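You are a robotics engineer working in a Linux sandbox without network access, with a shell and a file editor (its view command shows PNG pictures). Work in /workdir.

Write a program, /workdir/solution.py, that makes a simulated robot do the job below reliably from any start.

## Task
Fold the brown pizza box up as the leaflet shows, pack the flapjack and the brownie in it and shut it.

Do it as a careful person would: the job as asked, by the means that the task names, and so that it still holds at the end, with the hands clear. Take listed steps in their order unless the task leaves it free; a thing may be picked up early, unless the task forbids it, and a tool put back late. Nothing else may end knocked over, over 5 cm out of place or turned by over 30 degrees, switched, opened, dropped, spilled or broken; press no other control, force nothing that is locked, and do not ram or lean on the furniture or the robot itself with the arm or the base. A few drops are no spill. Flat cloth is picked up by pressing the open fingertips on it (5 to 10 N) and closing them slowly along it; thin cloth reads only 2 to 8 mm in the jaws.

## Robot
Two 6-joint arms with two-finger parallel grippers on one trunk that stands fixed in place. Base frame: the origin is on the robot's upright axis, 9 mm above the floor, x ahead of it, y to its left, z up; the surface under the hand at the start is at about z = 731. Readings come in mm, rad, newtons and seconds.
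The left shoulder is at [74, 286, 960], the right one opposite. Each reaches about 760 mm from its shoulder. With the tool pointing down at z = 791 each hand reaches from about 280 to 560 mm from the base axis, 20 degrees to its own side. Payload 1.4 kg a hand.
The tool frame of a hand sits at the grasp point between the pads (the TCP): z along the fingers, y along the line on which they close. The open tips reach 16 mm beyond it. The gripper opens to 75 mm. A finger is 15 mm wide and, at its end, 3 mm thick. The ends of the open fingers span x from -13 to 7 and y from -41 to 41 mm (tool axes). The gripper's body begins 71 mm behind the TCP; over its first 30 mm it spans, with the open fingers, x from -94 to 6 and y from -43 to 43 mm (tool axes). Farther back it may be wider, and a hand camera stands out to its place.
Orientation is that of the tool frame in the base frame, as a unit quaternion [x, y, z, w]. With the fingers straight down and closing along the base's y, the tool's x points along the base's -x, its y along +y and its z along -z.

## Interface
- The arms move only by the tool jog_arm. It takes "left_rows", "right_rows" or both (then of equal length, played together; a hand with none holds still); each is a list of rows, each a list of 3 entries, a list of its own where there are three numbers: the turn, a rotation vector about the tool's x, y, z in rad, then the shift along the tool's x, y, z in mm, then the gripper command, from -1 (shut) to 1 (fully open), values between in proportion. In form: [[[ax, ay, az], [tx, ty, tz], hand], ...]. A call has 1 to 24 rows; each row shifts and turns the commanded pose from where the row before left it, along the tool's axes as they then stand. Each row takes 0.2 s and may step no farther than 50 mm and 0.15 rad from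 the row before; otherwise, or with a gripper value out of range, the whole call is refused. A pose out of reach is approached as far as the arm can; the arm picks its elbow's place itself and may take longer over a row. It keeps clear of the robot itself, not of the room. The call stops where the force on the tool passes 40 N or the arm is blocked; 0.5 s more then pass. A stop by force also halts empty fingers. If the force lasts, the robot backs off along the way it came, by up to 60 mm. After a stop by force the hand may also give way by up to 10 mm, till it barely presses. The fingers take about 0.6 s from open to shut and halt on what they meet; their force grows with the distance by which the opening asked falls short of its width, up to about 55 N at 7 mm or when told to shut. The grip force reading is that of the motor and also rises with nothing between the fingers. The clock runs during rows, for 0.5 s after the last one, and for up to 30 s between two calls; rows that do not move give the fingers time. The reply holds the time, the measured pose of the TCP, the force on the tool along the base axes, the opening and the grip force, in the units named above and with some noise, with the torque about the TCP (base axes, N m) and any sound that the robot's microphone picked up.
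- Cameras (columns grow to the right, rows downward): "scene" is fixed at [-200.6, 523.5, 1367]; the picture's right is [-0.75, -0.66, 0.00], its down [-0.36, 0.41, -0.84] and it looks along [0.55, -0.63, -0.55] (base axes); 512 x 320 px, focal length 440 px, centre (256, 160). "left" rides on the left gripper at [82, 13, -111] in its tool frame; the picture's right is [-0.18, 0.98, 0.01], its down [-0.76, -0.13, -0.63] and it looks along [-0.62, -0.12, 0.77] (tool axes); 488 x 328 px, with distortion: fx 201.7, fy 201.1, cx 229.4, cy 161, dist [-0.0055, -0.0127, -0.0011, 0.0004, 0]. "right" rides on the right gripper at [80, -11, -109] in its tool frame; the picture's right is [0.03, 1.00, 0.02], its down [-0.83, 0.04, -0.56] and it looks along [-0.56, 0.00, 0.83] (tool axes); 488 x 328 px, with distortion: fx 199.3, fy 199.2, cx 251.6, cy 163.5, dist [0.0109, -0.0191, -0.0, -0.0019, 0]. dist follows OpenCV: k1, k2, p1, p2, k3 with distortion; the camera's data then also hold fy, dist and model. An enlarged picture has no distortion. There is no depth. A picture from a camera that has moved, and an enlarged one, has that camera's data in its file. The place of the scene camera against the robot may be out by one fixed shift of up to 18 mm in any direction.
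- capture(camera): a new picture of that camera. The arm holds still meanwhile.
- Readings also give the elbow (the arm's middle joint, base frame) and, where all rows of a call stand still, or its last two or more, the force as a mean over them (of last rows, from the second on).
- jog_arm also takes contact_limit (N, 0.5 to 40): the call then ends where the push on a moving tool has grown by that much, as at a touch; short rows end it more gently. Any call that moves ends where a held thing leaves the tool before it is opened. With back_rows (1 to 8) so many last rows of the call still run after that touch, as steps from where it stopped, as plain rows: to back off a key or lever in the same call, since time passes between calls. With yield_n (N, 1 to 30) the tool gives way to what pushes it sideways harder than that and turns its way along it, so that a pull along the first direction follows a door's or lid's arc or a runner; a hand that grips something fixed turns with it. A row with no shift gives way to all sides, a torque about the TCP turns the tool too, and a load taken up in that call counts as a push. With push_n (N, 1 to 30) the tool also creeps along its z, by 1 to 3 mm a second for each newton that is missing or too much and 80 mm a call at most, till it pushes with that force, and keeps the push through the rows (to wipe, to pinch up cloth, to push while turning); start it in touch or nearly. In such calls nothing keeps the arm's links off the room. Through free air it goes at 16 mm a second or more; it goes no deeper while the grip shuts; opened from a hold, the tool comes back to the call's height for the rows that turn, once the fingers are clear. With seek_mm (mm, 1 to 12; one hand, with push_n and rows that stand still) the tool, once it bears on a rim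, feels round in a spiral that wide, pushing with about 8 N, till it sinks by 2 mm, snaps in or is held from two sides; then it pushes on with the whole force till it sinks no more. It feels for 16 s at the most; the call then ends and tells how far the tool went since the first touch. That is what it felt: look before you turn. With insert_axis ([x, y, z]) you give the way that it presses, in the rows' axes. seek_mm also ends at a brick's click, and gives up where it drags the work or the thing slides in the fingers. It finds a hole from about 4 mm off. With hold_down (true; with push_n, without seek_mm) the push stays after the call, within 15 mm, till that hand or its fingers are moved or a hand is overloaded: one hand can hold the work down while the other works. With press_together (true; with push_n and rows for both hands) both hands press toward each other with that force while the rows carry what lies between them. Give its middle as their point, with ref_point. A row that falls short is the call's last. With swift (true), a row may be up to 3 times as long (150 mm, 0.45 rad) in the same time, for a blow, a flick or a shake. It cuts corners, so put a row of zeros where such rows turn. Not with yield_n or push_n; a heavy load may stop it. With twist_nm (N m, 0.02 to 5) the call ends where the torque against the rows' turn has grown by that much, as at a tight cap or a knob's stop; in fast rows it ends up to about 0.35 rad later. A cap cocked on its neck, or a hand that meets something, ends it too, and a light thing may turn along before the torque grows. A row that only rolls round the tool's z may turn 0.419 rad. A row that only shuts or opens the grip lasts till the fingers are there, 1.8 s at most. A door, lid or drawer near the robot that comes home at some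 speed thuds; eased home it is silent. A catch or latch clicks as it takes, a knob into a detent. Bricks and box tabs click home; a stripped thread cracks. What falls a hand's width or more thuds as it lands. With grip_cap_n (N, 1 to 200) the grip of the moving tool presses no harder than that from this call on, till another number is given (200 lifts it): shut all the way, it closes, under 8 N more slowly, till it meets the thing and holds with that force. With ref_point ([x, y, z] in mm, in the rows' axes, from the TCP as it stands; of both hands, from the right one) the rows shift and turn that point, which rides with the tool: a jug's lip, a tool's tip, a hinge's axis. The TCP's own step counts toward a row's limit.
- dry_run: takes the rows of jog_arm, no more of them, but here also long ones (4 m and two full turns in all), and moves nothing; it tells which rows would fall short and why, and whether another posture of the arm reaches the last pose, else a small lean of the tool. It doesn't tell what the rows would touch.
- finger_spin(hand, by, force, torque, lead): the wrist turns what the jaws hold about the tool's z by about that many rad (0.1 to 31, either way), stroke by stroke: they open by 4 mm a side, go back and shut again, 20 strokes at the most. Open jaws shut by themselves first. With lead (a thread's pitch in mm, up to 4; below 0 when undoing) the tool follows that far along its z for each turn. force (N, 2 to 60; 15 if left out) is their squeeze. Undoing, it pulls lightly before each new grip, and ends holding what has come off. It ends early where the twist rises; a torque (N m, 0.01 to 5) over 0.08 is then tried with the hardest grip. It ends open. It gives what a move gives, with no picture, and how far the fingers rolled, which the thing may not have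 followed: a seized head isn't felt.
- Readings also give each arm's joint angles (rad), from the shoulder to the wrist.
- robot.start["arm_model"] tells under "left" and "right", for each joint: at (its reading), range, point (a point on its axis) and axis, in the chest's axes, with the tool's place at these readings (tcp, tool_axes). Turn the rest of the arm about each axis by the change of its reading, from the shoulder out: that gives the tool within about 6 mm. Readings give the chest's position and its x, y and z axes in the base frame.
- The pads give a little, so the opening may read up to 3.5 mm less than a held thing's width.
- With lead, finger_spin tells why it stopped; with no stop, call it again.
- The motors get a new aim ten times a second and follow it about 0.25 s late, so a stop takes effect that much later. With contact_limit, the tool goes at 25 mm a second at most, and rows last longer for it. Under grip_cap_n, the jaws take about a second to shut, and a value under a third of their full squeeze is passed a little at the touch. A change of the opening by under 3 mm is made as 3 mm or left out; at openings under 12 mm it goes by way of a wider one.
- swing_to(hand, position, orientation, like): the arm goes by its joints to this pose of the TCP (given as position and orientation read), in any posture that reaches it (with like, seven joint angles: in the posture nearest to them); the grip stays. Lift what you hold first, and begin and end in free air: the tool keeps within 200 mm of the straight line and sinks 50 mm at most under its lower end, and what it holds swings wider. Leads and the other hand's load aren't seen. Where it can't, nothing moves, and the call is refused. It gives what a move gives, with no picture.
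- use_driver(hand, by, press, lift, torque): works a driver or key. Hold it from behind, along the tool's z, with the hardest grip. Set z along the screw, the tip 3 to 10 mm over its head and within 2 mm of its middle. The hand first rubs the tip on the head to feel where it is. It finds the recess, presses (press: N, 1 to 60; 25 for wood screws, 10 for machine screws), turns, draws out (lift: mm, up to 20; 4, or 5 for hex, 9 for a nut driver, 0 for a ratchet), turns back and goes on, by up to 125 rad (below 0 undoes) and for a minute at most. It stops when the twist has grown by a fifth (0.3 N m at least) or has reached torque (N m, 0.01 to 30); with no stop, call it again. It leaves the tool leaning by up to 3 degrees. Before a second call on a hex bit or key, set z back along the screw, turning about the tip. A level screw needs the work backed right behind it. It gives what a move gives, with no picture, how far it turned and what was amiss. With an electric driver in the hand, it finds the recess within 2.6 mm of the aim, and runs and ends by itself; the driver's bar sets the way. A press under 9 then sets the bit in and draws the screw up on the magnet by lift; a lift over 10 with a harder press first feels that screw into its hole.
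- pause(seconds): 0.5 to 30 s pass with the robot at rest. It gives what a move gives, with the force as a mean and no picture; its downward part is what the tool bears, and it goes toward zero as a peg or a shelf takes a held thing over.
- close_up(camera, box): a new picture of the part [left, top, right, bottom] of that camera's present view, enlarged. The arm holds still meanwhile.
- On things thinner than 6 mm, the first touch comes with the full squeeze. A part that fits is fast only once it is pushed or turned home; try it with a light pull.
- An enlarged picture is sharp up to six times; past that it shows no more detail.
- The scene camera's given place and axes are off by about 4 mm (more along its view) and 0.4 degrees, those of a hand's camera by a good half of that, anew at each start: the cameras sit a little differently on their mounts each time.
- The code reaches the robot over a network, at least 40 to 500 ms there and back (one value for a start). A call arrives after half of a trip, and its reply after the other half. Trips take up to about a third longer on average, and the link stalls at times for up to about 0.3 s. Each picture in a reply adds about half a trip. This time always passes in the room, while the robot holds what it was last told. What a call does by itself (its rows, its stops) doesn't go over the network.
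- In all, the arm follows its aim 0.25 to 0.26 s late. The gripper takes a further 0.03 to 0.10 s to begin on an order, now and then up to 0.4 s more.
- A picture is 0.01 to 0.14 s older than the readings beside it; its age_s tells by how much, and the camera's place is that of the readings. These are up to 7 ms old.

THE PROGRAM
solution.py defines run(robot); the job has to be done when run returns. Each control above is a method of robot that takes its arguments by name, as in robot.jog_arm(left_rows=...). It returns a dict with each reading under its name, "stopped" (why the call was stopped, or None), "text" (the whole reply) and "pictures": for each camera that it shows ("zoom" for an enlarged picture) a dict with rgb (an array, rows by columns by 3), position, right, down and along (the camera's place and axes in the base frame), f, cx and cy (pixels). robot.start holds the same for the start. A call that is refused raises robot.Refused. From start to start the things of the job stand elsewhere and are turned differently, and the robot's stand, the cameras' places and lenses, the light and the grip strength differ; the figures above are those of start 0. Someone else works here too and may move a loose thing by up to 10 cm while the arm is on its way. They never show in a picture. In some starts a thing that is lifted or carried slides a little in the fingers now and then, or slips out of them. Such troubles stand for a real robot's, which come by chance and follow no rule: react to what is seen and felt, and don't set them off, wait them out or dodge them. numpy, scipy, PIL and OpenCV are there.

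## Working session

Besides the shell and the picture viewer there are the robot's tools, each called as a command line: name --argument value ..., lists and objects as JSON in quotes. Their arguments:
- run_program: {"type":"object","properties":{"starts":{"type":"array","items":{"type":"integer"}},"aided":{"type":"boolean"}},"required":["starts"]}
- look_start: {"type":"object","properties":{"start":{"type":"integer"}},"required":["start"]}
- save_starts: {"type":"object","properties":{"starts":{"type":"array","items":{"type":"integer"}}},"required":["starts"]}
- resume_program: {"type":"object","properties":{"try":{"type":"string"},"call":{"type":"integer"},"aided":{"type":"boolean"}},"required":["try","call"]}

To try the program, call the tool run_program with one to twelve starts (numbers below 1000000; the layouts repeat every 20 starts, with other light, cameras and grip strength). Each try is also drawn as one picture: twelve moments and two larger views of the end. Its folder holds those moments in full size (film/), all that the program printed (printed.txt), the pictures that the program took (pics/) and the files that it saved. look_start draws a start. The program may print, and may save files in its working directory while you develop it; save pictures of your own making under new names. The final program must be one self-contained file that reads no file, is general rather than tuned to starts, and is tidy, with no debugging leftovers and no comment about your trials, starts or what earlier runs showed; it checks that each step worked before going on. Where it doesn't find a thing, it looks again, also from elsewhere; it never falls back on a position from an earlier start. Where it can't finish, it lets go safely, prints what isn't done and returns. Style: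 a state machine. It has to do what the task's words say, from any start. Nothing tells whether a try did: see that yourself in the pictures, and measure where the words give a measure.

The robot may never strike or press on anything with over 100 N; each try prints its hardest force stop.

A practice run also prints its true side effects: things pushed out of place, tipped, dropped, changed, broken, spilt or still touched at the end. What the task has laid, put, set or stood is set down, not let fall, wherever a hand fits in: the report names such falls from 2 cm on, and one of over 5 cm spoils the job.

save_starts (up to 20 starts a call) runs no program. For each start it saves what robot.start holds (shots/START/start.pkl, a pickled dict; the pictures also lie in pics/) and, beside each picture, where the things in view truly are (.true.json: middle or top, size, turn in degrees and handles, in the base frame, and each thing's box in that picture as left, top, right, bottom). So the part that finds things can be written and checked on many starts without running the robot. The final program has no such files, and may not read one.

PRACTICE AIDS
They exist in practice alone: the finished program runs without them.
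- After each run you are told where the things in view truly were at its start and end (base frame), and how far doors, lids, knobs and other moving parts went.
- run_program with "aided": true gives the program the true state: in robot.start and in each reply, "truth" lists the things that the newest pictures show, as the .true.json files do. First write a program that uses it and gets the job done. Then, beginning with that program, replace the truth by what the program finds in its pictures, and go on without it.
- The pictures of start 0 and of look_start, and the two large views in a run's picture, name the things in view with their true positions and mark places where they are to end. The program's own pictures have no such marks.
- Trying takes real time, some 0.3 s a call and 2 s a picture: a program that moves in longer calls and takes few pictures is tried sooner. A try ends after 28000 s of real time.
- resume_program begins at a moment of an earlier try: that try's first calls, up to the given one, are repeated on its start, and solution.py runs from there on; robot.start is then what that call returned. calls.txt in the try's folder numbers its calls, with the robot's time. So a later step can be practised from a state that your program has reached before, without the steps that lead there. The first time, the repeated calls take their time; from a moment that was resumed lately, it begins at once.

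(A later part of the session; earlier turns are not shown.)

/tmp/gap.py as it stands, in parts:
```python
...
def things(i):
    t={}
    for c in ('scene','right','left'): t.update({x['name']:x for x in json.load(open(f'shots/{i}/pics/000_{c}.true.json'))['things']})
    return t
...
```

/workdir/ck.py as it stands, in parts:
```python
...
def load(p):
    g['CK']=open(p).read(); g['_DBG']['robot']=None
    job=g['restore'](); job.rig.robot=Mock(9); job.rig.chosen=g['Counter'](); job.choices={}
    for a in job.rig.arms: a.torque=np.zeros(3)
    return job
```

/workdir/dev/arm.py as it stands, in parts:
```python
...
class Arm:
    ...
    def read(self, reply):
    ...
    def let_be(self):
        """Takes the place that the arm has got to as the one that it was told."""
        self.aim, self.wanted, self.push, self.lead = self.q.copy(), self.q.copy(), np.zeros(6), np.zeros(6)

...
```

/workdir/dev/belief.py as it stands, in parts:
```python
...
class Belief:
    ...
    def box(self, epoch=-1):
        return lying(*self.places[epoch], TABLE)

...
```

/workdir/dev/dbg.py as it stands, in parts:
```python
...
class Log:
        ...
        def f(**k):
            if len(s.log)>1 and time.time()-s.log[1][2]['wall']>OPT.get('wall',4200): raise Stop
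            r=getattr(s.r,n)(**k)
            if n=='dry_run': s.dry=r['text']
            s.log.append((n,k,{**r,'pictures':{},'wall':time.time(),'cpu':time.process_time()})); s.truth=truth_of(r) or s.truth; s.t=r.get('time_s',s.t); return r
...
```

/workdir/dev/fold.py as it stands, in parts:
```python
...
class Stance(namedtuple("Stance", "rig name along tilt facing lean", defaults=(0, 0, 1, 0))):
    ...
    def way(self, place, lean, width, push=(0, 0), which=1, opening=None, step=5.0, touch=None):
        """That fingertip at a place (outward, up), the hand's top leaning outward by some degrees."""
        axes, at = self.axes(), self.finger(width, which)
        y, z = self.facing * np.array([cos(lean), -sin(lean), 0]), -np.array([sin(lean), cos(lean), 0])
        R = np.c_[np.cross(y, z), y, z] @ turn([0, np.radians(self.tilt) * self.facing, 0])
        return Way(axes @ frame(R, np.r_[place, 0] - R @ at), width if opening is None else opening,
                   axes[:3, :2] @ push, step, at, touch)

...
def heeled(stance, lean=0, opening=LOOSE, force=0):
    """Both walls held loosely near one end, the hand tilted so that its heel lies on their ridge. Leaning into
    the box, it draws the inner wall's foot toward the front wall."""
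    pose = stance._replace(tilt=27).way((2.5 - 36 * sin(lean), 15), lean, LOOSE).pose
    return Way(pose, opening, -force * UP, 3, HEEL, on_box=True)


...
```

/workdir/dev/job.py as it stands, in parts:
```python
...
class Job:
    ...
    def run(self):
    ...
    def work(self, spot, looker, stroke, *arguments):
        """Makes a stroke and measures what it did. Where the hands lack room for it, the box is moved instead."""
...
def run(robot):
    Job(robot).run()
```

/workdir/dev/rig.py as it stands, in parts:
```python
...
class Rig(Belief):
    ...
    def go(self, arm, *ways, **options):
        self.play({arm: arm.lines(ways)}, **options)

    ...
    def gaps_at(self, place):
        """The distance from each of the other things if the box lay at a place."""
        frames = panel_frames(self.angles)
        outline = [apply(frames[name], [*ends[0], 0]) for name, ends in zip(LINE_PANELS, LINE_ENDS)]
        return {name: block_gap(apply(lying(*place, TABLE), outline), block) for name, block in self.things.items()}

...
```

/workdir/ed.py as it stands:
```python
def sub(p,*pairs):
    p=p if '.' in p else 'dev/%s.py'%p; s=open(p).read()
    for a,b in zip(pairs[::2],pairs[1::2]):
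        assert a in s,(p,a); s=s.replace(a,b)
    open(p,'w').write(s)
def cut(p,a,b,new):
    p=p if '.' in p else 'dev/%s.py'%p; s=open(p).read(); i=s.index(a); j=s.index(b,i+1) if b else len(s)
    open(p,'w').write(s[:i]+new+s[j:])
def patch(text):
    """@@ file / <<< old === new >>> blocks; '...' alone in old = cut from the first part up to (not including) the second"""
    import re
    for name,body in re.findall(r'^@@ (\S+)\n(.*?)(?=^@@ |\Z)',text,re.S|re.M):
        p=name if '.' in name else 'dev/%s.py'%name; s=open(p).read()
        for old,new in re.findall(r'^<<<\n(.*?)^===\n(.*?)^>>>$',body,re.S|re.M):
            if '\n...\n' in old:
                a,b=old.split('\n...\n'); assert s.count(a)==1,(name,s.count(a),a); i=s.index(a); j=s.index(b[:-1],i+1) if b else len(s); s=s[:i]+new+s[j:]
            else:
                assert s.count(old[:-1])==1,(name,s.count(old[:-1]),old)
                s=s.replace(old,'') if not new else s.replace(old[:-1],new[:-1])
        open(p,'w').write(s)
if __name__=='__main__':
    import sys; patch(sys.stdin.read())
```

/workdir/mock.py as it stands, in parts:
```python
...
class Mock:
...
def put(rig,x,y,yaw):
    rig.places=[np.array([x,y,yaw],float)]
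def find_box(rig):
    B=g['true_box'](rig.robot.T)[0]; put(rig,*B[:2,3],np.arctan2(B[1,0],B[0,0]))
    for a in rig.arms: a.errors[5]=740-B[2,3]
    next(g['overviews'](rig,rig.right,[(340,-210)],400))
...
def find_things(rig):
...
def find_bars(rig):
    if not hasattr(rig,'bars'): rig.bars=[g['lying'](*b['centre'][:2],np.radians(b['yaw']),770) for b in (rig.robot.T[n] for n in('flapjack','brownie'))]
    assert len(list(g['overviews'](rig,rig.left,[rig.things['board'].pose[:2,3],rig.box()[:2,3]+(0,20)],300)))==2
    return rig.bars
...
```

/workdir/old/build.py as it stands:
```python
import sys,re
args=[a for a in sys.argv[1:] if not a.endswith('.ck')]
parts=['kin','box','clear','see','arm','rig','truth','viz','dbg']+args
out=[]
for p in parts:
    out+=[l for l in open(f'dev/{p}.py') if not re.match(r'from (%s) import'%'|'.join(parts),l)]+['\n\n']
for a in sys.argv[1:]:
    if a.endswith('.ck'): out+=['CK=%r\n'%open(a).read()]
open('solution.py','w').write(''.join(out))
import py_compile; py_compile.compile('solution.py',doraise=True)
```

```bash
cd /workdir && cat mock.py | cut -c1-260; cat feas.py | cut -c1-220
```

```text
"""Ideal-physics mock: mock.py [starts] ; imported by feasibility scripts"""
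import sys,pickle,json,runpy,traceback,os,numpy as np
os.system('python3 build.py -o /tmp/mock_sol_%d.py'%os.getpid())
G=runpy.run_path('/tmp/mock_sol_%d.py'%os.getpid()); g=G['main'].__globals__; os.remove('/tmp/mock_sol_%d.py'%os.getpid())
class Mock:
    class Refused(Exception): pass
    def __init__(s,i):
        s.i=i; s.start=pickle.load(open(f'shots/{i}/start.pkl','rb')); t={}
        for c in ('scene','right','left'): t.update({x['name']:x for x in json.load(open(f'shots/{i}/pics/000_{c}.true.json'))['things']})
        s.T=g['truth_of']({'truth':list(t.values())})
N=[0]; WORST=[]; VERB=[True]
def send(self,rows,rest=1,**o):
    N[0]+=max(map(len,rows.values()))+rest+3
    for a,r in rows.items(): a.aim=r[-1][0]
    S=[g['arm_spheres'](a,a.wanted,a.opening) for a in self.arms]; d=(g['sphere_gap'](*S),min(40-g['trunk_lack'](g['arm_spheres'](a,a.aim,a.opening))/1.5 for a in self.arms))
    d+=(min(a.chain.margin(a.aim) for a in self.arms),); WORST.append(d)
    if VERB[0] and (d[0]<10 or d[1]<29 or d[2]<.03): print('close: hands %.0f trunk %.0f margin %.2f'%d,[f.name for f in traceback.extract_stack()[3:-2]])
    for a in self.arms: a.q=a.wanted.copy(); a.width=a.opening if a.opening else 51
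    if self.left.push[2]<-25: self.heard='click, click'
R=g['Rig']; R.send=send; R.reset=R.trim=R.wait=lambda *a,**k:0
def take_in(rig,*a): return True
g['line_marks']=g['shape_report']=lambda *a:0; g['find_shape']=lambda v,a,w,l:a
R.take_in=take_in; g['take_picture']=g['record']=g['fingertip_picture']=g['bar_error']=lambda *a,**k:0
g['find_lens']=lambda arm,p:arm.lens[:3,3].copy()
def put(rig,x,y,yaw):
    rig.places=[np.array([x,y,yaw],float)]
def find_box(rig):
    B=g['true_box'](rig.robot.T)[0]; put(rig,*B[:2,3],np.arctan2(B[1,0],B[0,0]))
    for a in rig.arms: a.errors[5]=740-B[2,3]
    next(g['overviews'](rig,rig.right,[(340,-210)],400))
LEAF={0:(592,-484,-96),1:(725,-442,-96),2:(625,-446,-88),3:(623,-535,-108),4:(664,-407,-93),6:(610,-528,-88),7:(583,-541,-87),9:(683,-459,-87),10:(643,-479,-104),12:(677,-414,-81),19:(622,-452,-96)}
SHIRT={0:(589,-100),1:(632,-57),2:(597,-61),3:(596,-137),4:(604,-8),6:(613,-111),7:(589,-150),9:(621,-59),10:(599,-87),12:(599,-9),16:(621,-125),18:(598,-107),19:(605,-80)}
def find_things(rig):
    next(g['overviews'](rig,rig.right,[(560,-260),(500,-260)],400)); next(g['overviews'](rig,rig.left,[(370,160)],400))
    T=rig.robot.T; b=T.get('tray bake board') or dict(centre=np.mean([T[n]['centre'] for n in('flapjack','brownie')],0).tolist(),size=[180,200],yaw=-90)
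    B,ly,fr=g['Block'],g['lying'],g['frame']; i=rig.robot.i
    th={'board':B(ly(*b['centre'][:2],np.radians(b['yaw']),740),np.r_[np.divide(b['size'][:2],2),30])}
    if i in SHIRT: th['cloth']=B(ly(*SHIRT[i],0,740),np.array([72,72,45]))
    if i in LEAF:
        x,y,a=LEAF[i]; half=np.array([60,210,153])
        th['leaflet']=B(ly(x,y,np.radians(a+90),740)@fr(origin=(-96,210,0))@fr(g['turn']([0,np.pi/6,0]))@fr(origin=half*[1,-1,1]),half)
    return th
def find_bars(rig):
    if not hasattr(rig,'bars'): rig.bars=[g['lying'](*b['centre'][:2],np.radians(b['yaw']),770) for b in (rig.robot.T[n] for n in('flapjack','brownie'))]
    assert len(list(g['overviews'](rig,rig.left,[rig.things['board'].pose[:2,3],rig.box()[:2,3]+(0,20)],300)))==2
    return rig.bars
PU=g['pry_up']
def pry_up(rig,name,a):
    p=rig.places[-1].copy(); PU(rig,name,a); rig.places[-1]=p; rig.angles[name]=18
g['pry_up']=pry_up
PB=g['pack_bar']
def pack_bar(rig,slot,bar): PB(rig,slot,bar); bar[:]=rig.box()@g['lying'](slot,-2,np.pi/2,23)
g.update(find_box=find_box,find_things=find_things,find_bars=find_bars,pack_bar=pack_bar,fit_bar=lambda p,c,b:(b,1))
D=g['debug']; LACK=[]
def debug(*a):
    if a[0]=='! choose': LACK.append(a[3])
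    if a[0]=='! travel': LACK.append(a[2]-8)
    if VERB[0] and (isinstance(a[0],list) or (str(a[0]).startswith('!') and (VERB[0]>1 or a[0]!='! choose' or a[3]>8))): D(*a,[f.name for f in traceback.extract_stack()[4:-2]])
g['debug']=debug; g['OPT']['troubles']=0
if __name__=='__main__':
    VERB[0]=1+('-v' in sys.argv)
    for i in filter(str.isdigit,sys.argv[1:]):
        N[0]=0
        try: g['main'](Mock(int(i))); print(i,'ok',N[0]*.2,'s')
        except g['Stop']: print(i,'stopped')
"""feasibility maps: feas.py step..."""
from mock import *
import itertools
VERB[0]=0
S={'side+':80,'side-':80}; EARS={e+' ear'+k:78 for e in('front','back') for k in '+-'}; LK={**S,**EARS,**g['LOCKED']}; W={**LK,'wing+':94,'wing-':94}; ALL={**W,'flap':60}
def bend(n,to):
    def f(r): r.angles[n]=28; g['bend_over'](r,n,*g['GRIPS'][n],to,0)
    return f
pry=lambda n:lambda r:g['pry_up'](r,n,52 if n=='inner' else 42)
ear=lambda n:lambda r:g['tuck_ear'](r,n,r.left if 'front' in n else r.right,150)
def front(r): r.angles.update(top=15,inner=18); g['raise_front'](r)
def back(r): g['lift_lid'](r); g['raise_back'](r)
STEPS={'side+':({},bend('side+',147)),'side-':({'side+':80},bend('side-',147)),'be+':(S,ear('back ear+')),'be-':(S,ear('back ear-')),
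 'fe+':({**S,'back ear+':78,'back ear-':78},ear('front ear+')),'fe-':({**S,**EARS,'front ear-':0},ear('front ear-')),'front':({**S,**EARS},front),
 'lock':({**S,**EARS,'front':58,'top':20,'inner':22},g['roll_and_lock']),'wing+':(LK,bend('wing+',165)),'wing-':({**LK,'wing+':94},bend('wing-',165)),'flap':(W,bend('flap',132)),
 'back':(ALL,back),'shut':({**ALL,'back':33,'lid':22},g['shut_lid'])}
for n in ('side+','side-','wing+','wing-','flap'): STEPS['p'+n]=(STEPS[n][0],pry(n))
STEPS['pfront']=(STEPS['front'][0],pry('inner'))
for n in '+-': STEPS['st'+n]=(STEPS['lock'][0],lambda r,n=n:g['straighten'](r,'side'+n))
def test(step,x,y,yaw):
    m=Mock(9); r=g['Rig'](m); put(r,x,y,np.radians(yaw)); r.angles.update(STEPS[step][0]); LACK[:]=[0]; WORST[:]=[]
    for a in r.arms: a.q=g['PARKED'].copy(); a.let_be()
    try: STEPS[step][1](r)
    except g['Trouble'] as e:
        if VERB[0]: print(e)
        return '  - '
    w=np.min(WORST,0); return '%3.0f%s'%(max(LACK),'h' if w[0]<8 else 't' if w[1]<32 else 'm' if w[2]<.02 else ' ')
if __name__=='__main__':
  if sys.argv[1]=='one': VERB[0]=2; print(test(sys.argv[2],*map(float,sys.argv[3:6]))); sys.exit()
  xs=(335,350,365,380,395); yaws=eval(os.environ.get('YAW','(-12,0,12)'))
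  for step in sys.argv[1:]:
    ys=(-50,-80,-95,-110) if any(k in step for k in('lock','wing','flap','back','shut','st')) else (-120,-160,-200,-230)
    print(step,'x',xs,'yaw',yaws)
    for y in ys: print('%5d'%y,' |'.join(''.join(test(step,x,y,a) for x in xs) for a in yaws),flush=True)
```

```bash
cd /workdir && grep -n "def pack" -A16 dev/job.py && python3 - <<'E'
s=open('mock.py').read()
s=s.replace("def find_bars(rig):","def find_bars(rig,n):").replace("    return rig.bars\n","    for b in rig.bars:\n        n=[next(g['viewpoints'](rig,rig.left,b[:3,3],200,sl),None) is not None for sl in ((17,0),(-15,0),(0,))]\n        if not all(n): print('near views',n,b[:2,3])\n    return sorted(rig.bars,key=lambda b:np.linalg.norm(b[:2,3]-rig.box()[:2,3]))\n")
s=s.replace("fit_bar=lambda p,c,b:(b,1))","fit_bar=lambda p,c,b,s:(b,1),find_board=lambda rig:rig.things['board'])")
open('mock.py','w').write(s)
E
cat > /tmp/mp.py <<'E'
import sys; sys.path.insert(0,'/workdir')
from feas import *
VERB[0]=1
for i in map(int,sys.argv[1:]):
    m=Mock(i); j=g['Job'](m); r=j.rig; find_box(r); r.things=find_things(r); j.nearest=g['apply'](r.box(),[(-134.5,v,0) for v in(-88,88)])[:,0].min()
    r.angles.update({**ALL,'back':38,'lid':20})
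    y=-80
    while r.gaps_at(np.array([375,y,.09]))['board']<8: y-=10
    put(r,375,y,.09)
    for a in r.arms: a.q=g['PARKED'].copy(); a.let_be()
    j.state=7; LACK[:]=[]
    try: j.run(); print(i,y,'ok',np.round(LACK))
    except g['Stop']: print(i,y,'stopped',[b[:2,3].round() for b in r.bars])
E
export OMP_NUM_THREADS=1; (python3 /tmp/mp.py 0 1 2 3 4 5 6 7 8 9 > /tmp/o1 2>&1 &  python3 /tmp/mp.py 10 11 12 13 14 15 16 17 18 19 > /tmp/o2 2>&1; wait); cat /tmp/o1 /tmp/o2 | grep -v "The box is" | cut -c1-200
```

```text
193:    def pack(self):
194-        rig = self.rig
195-        packed = sum(self.strokes[pack_bar, slot] for slot in SLOTS)
196-        rig.things["board"] = find_board(rig)
197-        bars, slack = find_bars(rig, packed), 9 + 2 * max(packed - 2, 0)
198-        loose = [bar for bar in bars if not any(lies_in(rig, bar, slot, slack) for slot in SLOTS)]
199-        if not loose:
200-            return True
201-        other = bars[1] if loose[0] is bars[0] else bars[0]
202-        free = max(SLOTS, key=lambda slot: np.linalg.norm(apply(rig.box(), (slot, 0, 0)) - other[:3, 3]))
203-        self.work(LID_SPOT, rig.left, pack_bar, free, loose[0])
204-        return False
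205-
206-    def shut(self):
207-        rig = self.rig
208-        if rig.angles["back"] > 75 and abs(rig.angles["back"] + rig.angles["lid"] - 182) < 6:
209-            return True
[0] ! place pack_bar [375. -80.   5.] None 3.9 31 []
[0] ! place pack_bar [375. -80.   5.] None 4.6 31 []
0 -80 ok [7. 8. 0.]
[0] ! place pack_bar [375. -80.   5.] None 4.1 31 []
[0] ! place pack_bar [375. -80.   5.] None 4.4 31 []
1 -80 ok [7. 7. 0.]
[0] ! place pack_bar [375. -80.   5.] None 4.1 31 []
[0] ! place pack_bar [375. -80.   5.] None 4.1 31 []
2 -80 ok [7. 7. 0.]
[0] ! place pack_bar [ 375. -100.    5.] None 6.2 31 []
[0] ! choose  [(24, 1, 1)] 9.2 ['pack_bar', 'pack_bar', 'choose']
[0] ! place pack_bar [ 375. -100.    5.] None 4.2 31 []
3 -100 ok [9. 7. 2.]
[0] ! place pack_bar [375. -80.   5.] None 4.1 31 []
[0] ! place pack_bar [375. -80.   5.] None 4.1 31 []
4 -80 ok [7. 7. 0.]
[0] ! place pack_bar [375. -80.   5.] None 4.1 31 []
[0] ! place pack_bar [375. -80.   5.] None 4.0 31 []
5 -80 ok [7. 7. 0.]
[0] ! place pack_bar [375. -80.   5.] None 4.0 31 []
[0] ! place pack_bar [375. -80.   5.] None 4.1 31 []
[0] ! place shut_lid [375. -80.   5.] [ 370. -120.    8.] 0.8 3 []
6 -80 ok [7. 7. 0. 1.]
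[0] ! place pack_bar [375. -80.   5.] None 4.1 31 []
[0] ! place pack_bar [375. -80.   5.] None 4.0 31 []
[0] ! place shut_lid [375. -80.   5.] [ 370. -120.    8.] 0.8 4 []
7 -80 ok [7. 7. 0. 1.]
[0] ! place pack_bar [375. -80.   5.] None 4.1 31 []
[0] ! place pack_bar [375. -80.   5.] None 4.1 31 []
8 -80 ok [7. 7. 0.]
[0] ! place pack_bar [375. -80.   5.] None 3.9 31 []
[0] ! place pack_bar [375. -80.   5.] None 4.2 31 []
9 -80 ok [7. 7. 0.]
[0] ! place pack_bar [375. -80.   5.] None 4.4 31 []
[0] ! place pack_bar [375. -80.   5.] None 4.1 31 []
10 -80 ok [7. 7. 2.]
[0] ! place pack_bar [375. -80.   5.] None 4.3 31 []
[0] ! place pack_bar [375. -80.   5.] None 4.1 31 []
11 -80 ok [7. 7. 0.]
[0] ! place pack_bar [375. -80.   5.] [370. -40.   8.] 9.9 31 []
[0] ! place pack_bar [370. -41.   8.] None 14.0 31 []
[0] ! choose  None 17.0 ['pack_bar', 'pack_bar', 'choose']
[0] ! TROUBLE the hands have no room to work ['pack', 'work', 'pack_bar', 'pack_bar', 'choose', 'settle'] []
12 -80 stopped [array([314., 243.]), array([237., 198.])]
[0] ! place pack_bar [375. -80.   5.] None 4.1 31 []
[0] ! place pack_bar [375. -80.   5.] None 4.0 31 []
13 -80 ok [7. 7. 0.]
[0] ! place pack_bar [375. -80.   5.] None 4.1 31 []
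[0] ! place pack_bar [375. -80.   5.] None 4.0 31 []
14 -80 ok [7. 7. 0.]
[0] ! place pack_bar [375. -80.   5.] None 4.0 31 []
[0] ! place pack_bar [375. -80.   5.] None 4.2 31 []
15 -80 ok [7. 7. 0.]
[0] ! place pack_bar [ 375. -100.    5.] None 5.9 31 []
[0] ! choose  [(24, 0, 0)] 8.9 ['pack_bar', 'pack_bar', 'choose']
[0] ! place pack_bar [ 375. -100.    5.] None 4.5 31 []
16 -100 ok [9. 8. 1.]
[0] ! place pack_bar [375. -80.   5.] None 4.3 31 []
[0] ! place pack_bar [375. -80.   5.] None 4.1 31 []
17 -80 ok [7. 7. 0.]
[0] ! place pack_bar [375. -90.   5.] None 4.1 31 []
[0] ! place pack_bar [375. -90.   5.] None 4.3 31 []
18 -90 ok [7. 7. 4.]
[0] ! place pack_bar [375. -80.   5.] None 4.5 31 []
[0] ! place pack_bar [375. -80.   5.] None 3.9 31 []
19 -80 ok [8. 7. 0.]
```

```bash
cd /workdir && export OMP_NUM_THREADS=1; sed -i 's/    j.state=7;/    g["MOST_MOVES"]=int(os.environ.get("MV",4)); j.state=7;/' /tmp/mp.py; MV=0 WHY=1 python3 /tmp/mp.py 9 2>&1 | cut -c1-150 | head -21;  MV=0 WHY=1 python3 /tmp/mp.py 12 2>&1 | cut -c1-150 | head -21; python3 - <<'E'
import json
for i in range(20):
    t={}
    for c in ('scene','right','left'): t.update({x['name']:x for x in json.load(open(f'/workdir/shots/{i}/pics/000_{c}.true.json'))['things']})
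    print(i,[[round(v) for v in t[n].get('middle',t[n].get('centre',[0,0]))[:2]]+[round(t[n].get('turn',t[n].get('yaw',0)))] for n in('flapjack','brownie')],end=' | ')
E
```

```text
(0, 0, 0) 2 49 [-222.  -97. -146.  -43. -264.] [0.87, 1.36, 0.24, 1.55, 1.56, -0.61]
(0, 0, 1) 1 78 [-223.  -99. -146. -149. -366.] [0.67, 0.62, 1.6, 0.93, 1.56, -2.56]
(0, 1, 0) 1 13 [-226. -121. -146. -245. -390.] [0.54, 0.68, 1.51, 0.96, 1.56, 2.02]
(0, 1, 1) 2 49 [-203.  -97. -146.  -40. -268.] [0.87, 1.36, 0.24, 1.55, 1.56, -0.61]
(12, 0, 0) 6.85991653295128 175.59696898396055
(12, 0, 1) 1 85 [-224. -108. -145. -173. -387.] [0.62, 0.79, 1.29, 1.25, 1.45, -2.62]
(12, 1, 0) 1 24 [-224. -101. -145. -213. -368.] [0.61, 0.77, 1.33, 1.16, 1.74, 2.11]
(12, 1, 1) 7.159916532950608 175.59696898396135
(-12, 0, 0) 2 49 [-224.  -81. -128.  -43. -236.] [0.91, 1.4, 0.24, 1.69, 1.67, -0.57]
(-12, 0, 1) 1 72 [-222.  -81. -128. -120. -335.] [0.73, 0.5, 1.86, 0.62, 1.68, -2.51]
(-12, 1, 0) 2 58 [-223.  -85. -128.  -42. -318.] [0.72, 0.79, 1.36, 0.84, 1.41, 2.39]
(-12, 1, 1) 1 24 [-227. -140. -128. -254. -414.] [0.54, 1.24, 0.52, 1.58, 1.47, 0.44]
(24, 0, 0) 8.856187415882502 209.3549125211929
(24, 0, 1) 1 94 [-225. -112. -132. -192. -404.] [0.58, 1.04, 0.88, 1.62, 1.36, -2.69]
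(24, 1, 0) 1 36 [-223.  -84. -132. -183. -347.] [0.69, 0.92, 1.09, 1.39, 1.9, 2.21]
(24, 1, 1) 9.156187415882844 209.35491252119164
(-24, 0, 0) 1 31 [-221.  -61. -106.  -90. -306.] [0.81, 1.29, 0.5, 1.65, 1.87, -0.8]
(-24, 0, 1) 1 69 [-221.  -61. -106.  -90. -306.] [0.78, 0.43, 2.08, 0.31, 1.82, -2.48]
(-24, 1, 0) 2 56 [-223.  -79. -106.  -42. -321.] [0.67, 0.71, 1.61, 0.53, 1.26, 2.38]
(-24, 1, 1) 1 57 [-229. -155. -106. -256. -428.] [0.51, 1.44, 0.24, 1.86, 1.39, 0.39]
(0, 0, 0) 7.820029145008011 113.90442183320627
(0, 0, 0) 2 49 [-123.  -97. -146.  -68. -285.] [0.87, 1.37, 0.24, 1.54, 1.56, -0.61]
(0, 0, 1) 2 63 [ -99.  -99. -146.  -51. -295.] [0.77, 0.96, 1.02, 1.17, 1.56, 2.43]
(0, 1, 0) 0 50 [ -99.  -99. -146.  -51. -295.] [0.37, -0.18, 2.63, 0.71, 1.56, 2.33]
(0, 1, 1) 0 50 [ -99.  -99. -146.  -51. -295.] [0.37, -0.18, 2.63, 0.71, 1.56, 2.33]
(12, 0, 0) 4 19 [  19. -114.  -81. -232. -447.] [0.53, 0.14, 2.67, 0.18, 1.43, -0.64]
(12, 0, 1) 2 70 [ -50.  -97. -145.  -48. -318.] [0.82, 1.35, 0.24, 1.72, 1.69, 2.49]
(12, 1, 0) 0 68 [ -50.  -97. -145.  -48. -318.] [0.51, -0.02, 2.48, 0.87, 1.69, 2.48]
(12, 1, 1) 0 68 [ -50.  -97. -145.  -48. -318.] [0.51, -0.02, 2.48, 0.87, 1.69, 2.48]
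(-12, 0, 0) 2 49 [-128.  -83. -127.  -64. -252.] [0.91, 1.4, 0.24, 1.68, 1.67, -0.57]
(-12, 0, 1) 2 58 [-147.  -82. -127.  -52. -275.] [0.72, 0.8, 1.37, 0.83, 1.41, 2.39]
(-12, 1, 0) 0 30 [-147.  -82. -127.  -52. -275.] [0.2, -0.28, 2.76, 0.56, 1.39, 2.16]
(-12, 1, 1) 0 30 [-147.  -82. -127.  -52. -275.] [0.2, -0.28, 2.76, 0.56, 1.39, 2.16]
(24, 0, 0) 1 17 [  17. -138. -135. -271. -484.] [0.39, -0.26, 2.7, 0.41, 1.27, -0.75]
(24, 0, 1) 1 17 [  17. -138. -135. -271. -484.] [0.39, -0.26, 2.7, 0.41, 1.27, -0.75]
(24, 1, 0) 0 84 [  17. -138. -135. -271. -484.] [0.62, 0.16, 2.31, 1.04, 1.78, 2.61]
(24, 1, 1) 0 84 [  17. -138. -135. -271. -484.] [0.62, 0.16, 2.31, 1.04, 1.78, 2.61]
(-24, 0, 0) 2 52 [-132.  -63. -106.  -58. -222.] [0.94, 1.45, 0.24, 1.82, 1.77, -0.51]
(-24, 0, 1) 2 56 [-178.  -58. -106.  -51. -261.] [0.67, 0.72, 1.62, 0.51, 1.26, 2.38]
(-24, 1, 0) 1 58 [  58. -162. -105. -350. -509.] [-0.01, -0.29, 2.88, 0.41, 1.18, 1.98]
(-24, 1, 1) 1 58 [  58. -162. -105. -350. -509.] [-0.01, -0.29, 2.88, 0.41, 1.18, 1.98]
[0] ! choose  None 17.0 ['pack_bar', 'pack_bar', 'choose']
0 [[310, 154, 110], [377, 212, -80]] | 1 [[328, 160, 92], [411, 185, -68]] | 2 [[279, 183, 91], [364, 166, 86]] | 3 [[302, 97, 99], [388, 106, -59]] | 4 [[279, 164, 104], [369, 189, 129]] | 5 [[276, 184, 91], [376, 166, 90]] | 6 [[415, 131, -98], [321, 99, 96]] | 7 [[320, 155, 88], [398, 92, -120]] | 8 [[433, 126, -116], [348, 159, -142]] | 9 [[423, 169, 75], [338, 215, -106]] | 10 [[280, 139, 86], [376, 116, -88]] | 11 [[405, 179, -80], [319, 189, -95]] | 12 [[314, 243, 129], [237, 198, 112]] | 13 [[472, 216, -104], [554, 197, 69]] | 14 [[440, 160, 121], [362, 132, 105]] | 15 [[303, 223, 81], [392, 197, 62]] | 16 [[414, 131, -102], [321, 139, -93]] | 17 [[319, 177, 92], [400, 180, -80]] | 18 [[317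, 106, 102], [402, 126, -57]] | 19 [[379, 190, 98], [294, 164, -88]] | 
```

```bash
cd /workdir && python3 ed.py <<'E'
@@ pack
<<<
               touch=("board", "cloth"))
===
               touch=("board", "cloth", "side+", "side-"))
>>>
<<<
product((0, 12, -12, 24, -24), (0, 1), (0, 1))
===
product((0, 4, 8, 12, -8, 18, 24, -20), (0, 1), (0, 1))
>>>
@@ job
<<<
FLAT_SPOT, WALLS_SPOT, LID_SPOT = (350, -170, 0), (378, -160, 0.05), (372, -80, 0.09)
===
FLAT_SPOT, WALLS_SPOT, LID_SPOT, PACK_SPOT = (350, -170, 0), (378, -160, 0.05), (372, -80, 0.09), (355, -60, 0.05)
>>>
<<<
self.work(LID_SPOT, rig.left, pack_bar, free, loose[0])
===
self.work(PACK_SPOT, rig.left, pack_bar, free, loose[0])
>>>
E
export OMP_NUM_THREADS=1; (python3 /tmp/mp.py 3 8 12 13 > /tmp/o1 2>&1 &  python3 /tmp/mp.py 16 18 2 7 > /tmp/o2 2>&1; wait); cat /tmp/o1 /tmp/o2 | grep -v "The box is" | cut -c1-200
```

```text
3 -100 ok [1. 0. 2.]
8 -80 ok [1. 0. 0.]
[0] ! place pack_bar [375. -80.   5.] [340. -60.   0.] 9.9 31 []
[0] ! place pack_bar [340. -61.   0.] None 6.9 31 []
[0] ! choose  [(0, 0, 0)] 9.9 ['pack_bar', 'pack_bar', 'choose']
close: hands 412 trunk 26 margin 0.22 ['work', 'pack_bar', 'pack_bar', 'go']
close: hands 418 trunk 25 margin 0.22 ['work', 'pack_bar', 'pack_bar', 'go']
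12 -80 ok [ 0. 10.  0.  0.]
13 -80 ok [0. 1. 0.]
16 -100 ok [1. 0. 1.]
18 -90 ok [0. 2. 4.]
2 -80 ok [1. 2. 0.]
[0] ! place shut_lid [375. -80.   5.] [ 370. -120.    8.] 0.8 4 []
7 -80 ok [1. 0. 0. 1.]
```

```bash
cd /workdir && export OMP_NUM_THREADS=1; (python3 mock.py 6 10 2>&1 | cut -c1-170 | grep -v "place\|close" > /tmp/o1 & python3 mock.py 14 18 2>&1 | cut -c1-170 | grep -v "place\|close" > /tmp/o2; wait); cat /tmp/o1 /tmp/o2; rm -rf old/dev14; cp -r dev old/dev14; python3 build.py turns=14 troubles=12 wall=4800
```

```text
[0] [0.73, 1.35, 0.7, 1.55, 1.34, 0.71] ['work', 'roll_and_lock', 'go']
[0] ! TROUBLE the left hand can't reach ['inner_wall', 'work', 'roll_and_lock', 'go', 'play'] []
6 stopped
The box is folded, packed and shut.
10 ok 1489.6000000000001 s
The box is folded, packed and shut.
14 ok 1472.2 s
The box is folded, packed and shut.
18 ok 1443.2 s
```

```bash
cd /workdir && export OMP_NUM_THREADS=1; cat > /tmp/m6.py <<'E'
import sys; sys.path.insert(0,'/workdir')
from mock import *
def tr(e): print([(f.name,f.lineno) for f in traceback.extract_tb(e.__traceback__)]); raise g['Stop']
g['troubled']=tr; VERB[0]=2
try: g['main'](Mock(6))
except g['Stop']: pass
E
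python3 /tmp/m6.py 2>&1 | tail -5 | cut -c1-200; cat dev/arm.py | sed -n 1,156p
```

```text
[0] ! place roll_and_lock [ 369. -198.    0.] [ 370. -100.    0.] 0.7 2 ['work']
[0] ! choose  [('side+', 0, 0, -1, -2)] 0.0 ['work', 'carry_box', 'pinch_side', 'choose']
[0] ! choose  (('front', -62, 0, 1, 24), ((0, -125), -90, 0, 1)) 0.7 ['work', 'roll_and_lock', 'stand_before_front', 'take_stand', 'choose_both']
[0] [0.73, 1.35, 0.7, 1.55, 1.34, 0.71] ['work', 'roll_and_lock', 'go']
[('run', 2064), ('inner_wall', 2192), ('work', 2118), ('roll_and_lock', 1781), ('go', 938), ('play', 934)]
from box import *  #DEV

FULL_OPEN = 75.0
DRAG = np.array([7, 21, 15, 13, 15, 15]) * 1e-3         # rad by which friction lets each joint trail
STIFFNESS = np.array([80, 80, 80, 10, 10, 10]) * 1e3    # N mm / rad
TIP = np.array([0.0, 0.0, 16.0])
UP = np.array([0.0, 0.0, 1.0])

# An arm's unknown errors: foot turn and shift, joint zeros, sag under weight, play, hand turn and shift.
ERROR_MEAN = np.r_[0, -0.02, 0, 0, 0, 0, [0] * 6, 0.008, 0, 0.008, 0.015, 0.003, [0.001] * 5, [0] * 6]
ERROR_SPREAD = np.r_[[0.008] * 3, [12] * 3, 0.015, 0.02, 0.02, 0.05, 0.03, 0.07, 0.015, 0.015, 0.015, 0.02,
                     [0.001] * 6, [0.005] * 3, [1.5] * 3]


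class Trouble(Exception):
    """A step did not work."""


class OutOfReach(Trouble):
    """The robot can't make a move."""


class Way:
    """A waypoint: true hand pose, opening, force to press with at a point of the hand, mm per row, the only
    standing panels and things that may be touched (None: any panel), and whether the box is no obstacle at all."""

    def __init__(self, pose, opening=None, push=(0, 0, 0), step=20.0, at=TIP, touch=None, on_box=False):
        self.pose, self.opening, self.step, self.at, self.touch, self.on_box = pose, opening, step, at, touch, on_box
        self.push = np.r_[push, np.cross(pose[:3, :3] @ (at - TIP), push)]


class Arm:
    """One arm: what it was told, what it reads, and where its hand truly is."""

    def __init__(self, side, start):
        self.side = side
        self.chain = Chain(start["arm_model"][side], np.array(start["chest position"]))
        self.errors = ERROR_MEAN.copy()
        self.aim = np.array(start["arm_model"][side]["at"])[JOINTS]
        self.opening, self.push, self.lead = FULL_OPEN, np.zeros(6), np.zeros(6)
        self.holding = False
        self.read(start)
        self.wanted = self.q.copy()
        self.mount = inverse(self.chain.pose(self.aim)) @ camera_frame(start["pictures"][side])
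        self.lens = self.mount.copy()

    def read(self, reply):
        q = np.array(reply[self.side + "_joint angles"])[JOINTS]
        J = self.chain.jacobian(q)[:3]
        miss = np.array(reply[self.side + "_position"]) - self.chain.pose(q)[:3, 3]
        self.q = q + J.T @ np.linalg.solve(J @ J.T + 4e4 * np.eye(3), miss)
        self.width = reply[self.side + "_gripper_width"]
        self.force = np.array(reply.get(self.side + "_mean force", reply[self.side + "_wrist_force"]))
        self.torque = 1000 * np.array(reply[self.side + "_torque"])

    def let_be(self):
        """Takes the place that the arm has got to as the one that it was told."""
        self.aim, self.wanted, self.push, self.lead = self.q.copy(), self.q.copy(), np.zeros(6), np.zeros(6)

    def back_drag(self, q):
        """The friction against turning each joint backward; the shoulder then lifts the arm's weight."""
        reach = np.linalg.norm((self.chain.pose(q)[:3, 3] - self.chain.points[0])[:2])
        return np.r_[DRAG[0], 0.003 + 6e-5 * reach, DRAG[2:]]

    def strain(self):
        """To which side of its play each joint is drawn, from -1 to 1."""
        return np.clip((self.aim - self.q) / DRAG, -1, 1)

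    def corrected(self, q, strain=0.0, slopes=False):
        """True hand pose at these joint readings; with slopes, also its change (hand axes) with each error."""
        e, chain = self.errors, self.chain
        lever = -chain.jacobian(q, (-44, 0, -90))[2] / [1, 400, 300, 100, 100, 1]
        bends = np.hstack([np.eye(6), np.diag(lever)[:, 1:5], -np.eye(6) * strain])
        true = q + bends @ e[6:22]
        R = turn(e[:3])
        T = frame(R, e[3:6] + chain.points[1] - R @ chain.points[1]) @ chain.pose(true) @ frame(turn(e[22:25]), e[25:])
        if not slopes:
            return T
        J = chain.jacobian(true)
        back = T[:3, :3].T
        foot = np.block([[back, np.zeros((3, 3))], [back @ np.cross(np.eye(3), T[:3, 3] - chain.points[1]).T, back]])
        return T, np.hstack([foot, np.vstack([back @ R @ J[3:], back @ R @ J[:3]]) @ bends, np.eye(6)])

    def pose(self):
        return self.corrected(self.q, self.strain())

    def goal(self):
        """The pose that was last asked for."""
        return self.corrected(self.wanted)

    def joints_for(self, pose):
        read = pose
        for _ in range(3):
            q = self.chain.solve(read)
            read = self.chain.pose(q) @ inverse(self.corrected(q)) @ pose
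        return self.chain.solve(read)

    def press_angles(self, q, push):
        return self.chain.jacobian(q, TIP).T @ push / STIFFNESS

    def lines(self, ways):
        """Steps (joints, opening, push) along straight lines through the waypoints."""
        T, opening, push, steps = self.goal(), self.opening, self.push, []
        for way in ways:
            to_open = opening if way.opening is None else way.opening
            swing = np.linalg.norm(turn_vector(T[:3, :3].T @ way.pose[:3, :3]))
            length = max(np.linalg.norm(way.pose[:3, 3] - T[:3, 3]), 100 * swing, abs(to_open - opening) / 2,
                         2 * np.linalg.norm((way.push - push)[:3]))
            count = max(1, int(np.ceil(max(length / way.step, swing / 0.09) - 1e-3)))
            for share in np.arange(1, count + 1) / count:
                steps.append((self.joints_for(blend(T, way.pose, share)), opening + share * (to_open - opening),
                              push + share * (way.push - push)))
            T, opening, push = way.pose, to_open, way.push
        return steps

    def sweep(self, route, opening=FULL_OPEN):
        """Steps along straight lines of the joints, eased at both ends."""
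        legs = (np.abs(np.diff(route, axis=0)) / [0.06, 0.06, 0.06, 0.08, 0.08, 0.09]).max(1) + 1e-6
        count = int(legs.sum()) + 2
        gone = legs.sum() * (1 - np.cos(np.pi * np.arange(1, count + 1) / count)) / 2
        joints = np.array([np.interp(gone, np.r_[0, legs.cumsum()], angles) for angles in np.transpose(route)])
        return [(q, opening, np.zeros(6)) for q in joints.T]

    def aims(self, steps):
        """What to tell the joints and the fingers for these steps; each joint is led by what friction takes back."""
        aims = []
        for q, opening, push in steps:
            self.lead = np.clip(self.lead + 5 * (q - self.wanted), -0.95 * self.back_drag(q), 0.95 * DRAG)
            self.wanted, self.opening, self.push = q, opening, push
            aims.append((q + self.lead + self.press_angles(q, push), opening))
        return aims

    def trimmed_aim(self):
        """An aim that takes up what each joint still lacks."""
        lack = self.wanted - self.q + self.errors[16:22] * self.strain()
        drag = np.where(lack > 0, DRAG, self.back_drag(self.q))
        lead = np.sign(lack) * np.clip((self.aim - self.q) * np.sign(lack), 0.75 * drag, 1.6 * drag)
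        self.lead = np.where(np.abs(lack) > 0.0012, lead, self.aim - self.wanted)
        return self.wanted + self.lead, self.opening

    def spaced(self, aims):
        """The aims within the joints' ranges, with more between those that lie over a row apart."""
        spaced, A = [], self.chain.pose(self.aim)
        for aim, opening in aims:
            aim = self.chain.clipped(aim)
            B = self.chain.pose(aim)
            spin, shift = np.linalg.norm(twist(inverse(A) @ B).reshape(2, 3), axis=1)
            count = int(max(shift / 48, spin / 0.145)) + 1
            spaced += [(self.chain.solve(blend(A, B, i / count)), opening) for i in range(1, count)] + [(aim, opening)]
            A = B
        return spaced

    def row(self, aim, opening):
        step = twist(inverse(self.chain.pose(self.aim)) @ self.chain.pose(aim))
        self.aim = aim
        return [step[:3].tolist(), step[3:].tolist(), float(np.clip(2 * opening / FULL_OPEN - 1, -1, 1))]
```

```bash
cd /workdir; sed -n 1781p solution.py; grep -n "heeled(stance)\] \* locking" dev/fold.py
```

```text
                rig.go(arm, heeled(stance, *grip, force), rest=4)
313:                       stance.way((2, 15), 0, 18), heeled(stance)] * locking
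```

```bash
cd /workdir && python3 ed.py <<'E'
@@ fold
<<<
stance.way((2, 15), 0, 18), heeled(stance)] * locking
===
stance.way((2, 15), 0, 18), heeled(stance, -3)] * locking
>>>
<<<
                rig.go(arm, heeled(stance, *grip, force), rest=4)
===
                with suppress(OutOfReach):
                    rig.go(arm, heeled(stance, *grip, force), rest=4)
>>>
E
export OMP_NUM_THREADS=1; (python3 mock.py 6 2>&1 | cut -c1-170 | grep -v "close" > /tmp/o1 & python3 mock.py 3 2>&1 | cut -c1-170 | grep -v "close" > /tmp/o2; wait); cat /tmp/o1 /tmp/o2; cp dev/*.py old/dev14/; python3 build.py turns=14 troubles=12 wall=4800
```

```text
[0] ! place pry_up [ 342. -195.   -3.] [ 370. -200.    0.] 0.2 2 ['<genexpr>', 'stands', 'pry', 'work']
[0] ! place roll_and_lock [ 369. -198.    0.] [ 350. -100.    4.] 1.2 4 ['work']
[0] ! place bend_over [ 350. -100.    4.] [ 380. -100.   -4.] 2.6 5 ['<genexpr>', 'stands', 'work']
The box is folded, packed and shut.
6 ok 1518.0 s
[0] ! place pry_up [ 306. -192.  -11.] [ 380. -200.    4.] 0.2 2 ['<genexpr>', 'stands', 'pry', 'work']
[0] ! place roll_and_lock [ 379. -199.    4.] [ 370. -100.    4.] 2.3 2 ['work']
The box is folded, packed and shut.
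3 ok 1464.6000000000001 s
```

run_program --starts '[26,28,30,31,34,37,38,40,43,45,49,52]' --aided true

```text
start 26: the program ran to its end; ended at 3070 s after 1849 calls; force stops 2, the hardest at 45 N; side effects: none; picture: runs/070_start26/film.png
truly, at the start (base frame, mm): brown pizza box middle [342.0, -195.0, 739.0], turned 177.0 degrees; flapjack middle [415.0, 131.0, 757.0], turned -98.0 degrees; brown pizza box inside top [341.0, -197.0, 740.0], turned 177.0 degrees; brownie middle [321.0, 99.0, 757.0], turned 96.0 degrees; brown pizza box right side middle [231.0, -189.0, 739.0], turned to 0.0 degrees (shut 90.0, open 0.0); brown pizza box front wall middle [348.0, -79.0, 739.0], turned to -0.0 degrees (shut 90.0, open 0.0); brown pizza box right front ear middle [238.0, -72.0, 739.0], turned to -0.0 degrees (shut 90.0, open 0.0); brown pizza box wall top middle [350.0, -52.0, 739.0], turned to -0.0 degrees (shut 90.0, open 0.0); brown pizza box inner wall middle [351.0, -25.0, 739.0], turned to 0.0 degrees (shut 90.0, open 0.0); brown pizza box left side middle [452.0, -201.0, 739.0], turned to 0.0 degrees (shut 90.0, open 0.0); brown pizza box left front ear middle [459.0, -84.0, 739.0], turned to -0.0 degrees (shut 90.0, open 0.0); brown pizza box back wall middle [335.0, -311.0, 739.0], turned to -0.0 degrees (shut 90.0, open 0.0); brown pizza box right back ear middle [225.0, -304.0, 739.0], turned to 0.0 degrees (shut 90.0, open 0.0); brown pizza box left back ear middle [445.0, -316.0, 739.0], turned to 0.0 degrees (shut 90.0, open 0.0); tray bake board middle [360.0, 117.0, 742.0], turned -82.0 degrees; brown pizza box lid middle [329.0, -421.0, 739.0], turned to 0.0 degrees (shut 90.0, open 0.0)
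truly, at the end (base frame, mm): brown pizza box middle [350.0, -85.0, 739.0], turned -177.0 degrees; brown pizza box inside top [350.0, -86.0, 740.0], turned -177.0 degrees; brown pizza box back wall middle [355.0, -176.0, 763.0], turned to 90.0 degrees (shut 90.0, open 0.0); brown pizza box right back ear middle [295.0, -176.0, 763.0], turned to 89.6 degrees (shut 90.0, open 0.0); brown pizza box lid middle [350.0, -90.0, 783.0], turned to 92.2 degrees (shut 90.0, open 0.0); box leaflet middle [613.0, -528.0, 870.0], turned -88.0 degrees; tray bake board middle [360.0, 117.0, 742.0], turned -82.0 degrees; brown pizza box right lid wing middle [271.0, -91.0, 765.0], turned to 98.9 degrees (shut 90.0, open 0.0); brown pizza box right side middle [263.0, -89.0, 763.0], turned to 89.4 degrees (shut 90.0, open 0.0); brown pizza box left side middle [436.0, -80.0, 763.0], turned to 89.7 degrees (shut 90.0, open 0.0); brown pizza box wall top middle [345.0, 4.0, 787.0], turned to 82.3 degrees (shut 90.0, open 0.0); brown pizza box front wall middle [345.0, 7.0, 763.0], turned to 89.5 degrees (shut 90.0, open 0.0); brown pizza box inner wall middle [345.0, 0.0, 764.0], turned to 96.8 degrees (shut 90.0, open 0.0); yellow t-shirt middle [613.0, -111.0, 769.0], its own corners (two of the hem, then the upper outer ends) [[533.0, -110.0, 739.0], [606.0, -107.0, 739.0], [654.0, -213.0, 738.0], [564.0, -30.0, 738.0]], the middle of its top edge [694.0, -140.0, 742.0], 21% lying open; brown pizza box right front ear middle [288.0, 1.0, 763.0], turned to 89.6 degrees (shut 90.0, open 0.0)
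truly, parts that move: brown pizza box right side turns from 90 (shut) to 0 (open) degrees: 0 at the start, 0 to 141.3 on the way, 89.4 at the end; brown pizza box front wall turns from 90 (shut) to 0 (open) degrees: -0 at the start, -2.2 to 90.9 on the way, 89.5 at the end; brown pizza box right front ear turns from 90 (shut) to 0 (open) degrees: -0 at the start, -14.3 to 144.7 on the way, 89.6 at the end; brown pizza box wall top turns from 90 (shut) to 0 (open) degrees: -0 at the start, -0 to 82.8 on the way, 82.3 at the end; brown pizza box inner wall turns from 90 (shut) to 0 (open) degrees: 0 at the start, -0.1 to 124 on the way, 96.8 at the end; brown pizza box left side turns from 90 (shut) to 0 (open) degrees: 0 at the start, 0 to 137.8 on the way, 89.7 at the end; brown pizza box left front ear turns from 90 (shut) to 0 (open) degrees: -0 at the start, -6.7 to 143.5 on the way, 89.6 at the end; brown pizza box back wall turns from 90 (shut) to 0 (open) degrees: -0 at the start, -0.1 to 90.5 on the way, 90 at the end
While trying to fold up the front wall: a move was cut short: stopped in row 11 (right hand): the force on the tool passed its limit at 45 N (the readings are from after the stop); the commanded pose is now the measured one
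While trying to fold up the lid's wings and flap: a hand would come too near to the robot
While trying to fold up the lid's wings and flap: a move was cut short: stopped in row 1 (right hand): the force on the tool passed its limit at 43 N (the readings are from after the stop); the commanded pose is now the measured one
The box is folded, packed and shut.

start 28: the program ran to its end; ended at 2391 s after 1698 calls; force stops 0; side effects: none; picture: runs/070_start28/film.png
truly, at the start (base frame, mm): brown pizza box middle [353.0, -189.0, 732.0], turned 154.0 degrees; flapjack middle [433.0, 126.0, 750.0], turned -116.0 degrees; brown pizza box inside top [352.0, -191.0, 733.0], turned 154.0 degrees; brownie middle [348.0, 159.0, 750.0], turned -142.0 degrees; brown pizza box back wall middle [301.0, -293.0, 732.0], turned to -0.0 degrees (shut 90.0, open 0.0); brown pizza box right side middle [254.0, -140.0, 732.0], turned to 0.0 degrees (shut 90.0, open 0.0); brown pizza box left side middle [452.0, -238.0, 732.0], turned to 0.0 degrees (shut 90.0, open 0.0); brown pizza box front wall middle [404.0, -85.0, 732.0], turned to -0.0 degrees (shut 90.0, open 0.0); brown pizza box right back ear middle [203.0, -243.0, 732.0], turned to 0.0 degrees (shut 90.0, open 0.0); brown pizza box wall top middle [416.0, -61.0, 732.0], turned to 0.0 degrees (shut 90.0, open 0.0); brown pizza box left back ear middle [401.0, -341.0, 732.0], turned to 0.0 degrees (shut 90.0, open 0.0); brown pizza box right front ear middle [306.0, -35.0, 732.0], turned to -0.0 degrees (shut 90.0, open 0.0); brown pizza box left front ear middle [504.0, -133.0, 732.0], turned to 0.0 degrees (shut 90.0, open 0.0); brown pizza box inner wall middle [428.0, -37.0, 732.0],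 turned to 0.0 degrees (shut 90.0, open 0.0); brown pizza box lid middle [252.0, -392.0, 732.0], turned to 0.0 degrees (shut 90.0, open 0.0); brown pizza box right lid wing middle [161.0, -350.0, 732.0], turned to 0.0 degrees (shut 90.0, open 0.0)
truly, at the end (base frame, mm): brown pizza box middle [371.0, -78.0, 732.0], turned -176.0 degrees; brown pizza box inside top [371.0, -80.0, 733.0], turned -176.0 degrees; brown pizza box right back ear middle [317.0, -170.0, 756.0], turned to 89.6 degrees (shut 90.0, open 0.0); brown pizza box back wall middle [377.0, -170.0, 756.0], turned to 89.9 degrees (shut 90.0, open 0.0); tray bake board middle [379.0, 160.0, 735.0], turned -122.0 degrees; brown pizza box lid middle [371.0, -83.0, 777.0], turned to 92.3 degrees (shut 90.0, open 0.0); box leaflet middle [627.0, -515.0, 863.0], turned -99.0 degrees; brown pizza box right lid wing middle [293.0, -86.0, 758.0], turned to 100.2 degrees (shut 90.0, open 0.0); brown pizza box right side middle [284.0, -84.0, 756.0], turned to 89.4 degrees (shut 90.0, open 0.0); brown pizza box left side middle [458.0, -73.0, 756.0], turned to 89.4 degrees (shut 90.0, open 0.0); brown pizza box wall top middle [366.0, 10.0, 780.0], turned to 81.9 degrees (shut 90.0, open 0.0); brown pizza box front wall middle [365.0, 13.0, 756.0], turned to 89.5 degrees (shut 90.0, open 0.0); brown pizza box inner wall middle [366.0, 6.0, 757.0], turned to 97.2 degrees (shut 90.0, open 0.0)
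truly, parts that move: brown pizza box back wall turns from 90 (shut) to 0 (open) degrees: -0 at the start, -0.2 to 90.5 on the way, 89.9 at the end; brown pizza box right side turns from 90 (shut) to 0 (open) degrees: 0 at the start, 0 to 138.5 on the way, 89.4 at the end; brown pizza box left side turns from 90 (shut) to 0 (open) degrees: 0 at the start, 0 to 136.2 on the way, 89.4 at the end; brown pizza box front wall turns from 90 (shut) to 0 (open) degrees: -0 at the start, -0.2 to 91.2 on the way, 89.5 at the end; brown pizza box right back ear turns from 90 (shut) to 0 (open) degrees: 0 at the start, -8.2 to 142.4 on the way, 89.6 at the end; brown pizza box wall top turns from 90 (shut) to 0 (open) degrees: 0 at the start, -0.1 to 82.1 on the way, 81.9 at the end; brown pizza box left back ear turns from 90 (shut) to 0 (open) degrees: 0 at the start, -3.6 to 142.1 on the way, 89.6 at the end; brown pizza box right front ear turns from 90 (shut) to 0 (open) degrees: -0 at the start, -8.2 to 145.1 on the way, 89.6 at the end
The box is folded, packed and shut.

start 30: the program ran to its end; ended at 2337 s after 1472 calls; force stops 0; side effects: none; picture: runs/070_start30/film.png
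truly, at the start (base frame, mm): brown pizza box middle [321.0, -159.0, 742.0], turned 173.0 degrees; flapjack middle [280.0, 139.0, 761.0], turned 86.0 degrees; brown pizza box inside top [320.0, -161.0, 744.0], turned 173.0 degrees; brownie middle [376.0, 116.0, 761.0], turned -88.0 degrees; tray bake board middle [325.0, 150.0, 746.0], turned -107.0 degrees; brown pizza box inner wall middle [341.0, 10.0, 742.0], turned to 0.0 degrees (shut 90.0, open 0.0); brown pizza box wall top middle [338.0, -17.0, 742.0], turned to -0.0 degrees (shut 90.0, open 0.0); brown pizza box front wall middle [335.0, -44.0, 742.0], turned to -0.0 degrees (shut 90.0, open 0.0); brown pizza box back wall middle [307.0, -274.0, 742.0], turned to -0.0 degrees (shut 90.0, open 0.0); brown pizza box right front ear middle [225.0, -29.0, 742.0], turned to -0.0 degrees (shut 90.0, open 0.0); brown pizza box left side middle [431.0, -173.0, 742.0], turned to 0.0 degrees (shut 90.0, open 0.0); brown pizza box left back ear middle [417.0, -287.0, 742.0], turned to 0.0 degrees (shut 90.0, open 0.0); brown pizza box right side middle [211.0, -146.0, 742.0], turned to 0.0 degrees (shut 90.0, open 0.0); brown pizza box left front ear middle [445.0, -56.0, 742.0], turned to -0.0 degrees (shut 90.0, open 0.0); brown pizza box right back ear middle [197.0, -260.0, 742.0], turned to 0.0 degrees (shut 90.0, open 0.0); brown pizza box lid middle [294.0, -384.0, 742.0], turned to 0.0 degrees (shut 90.0, open 0.0)
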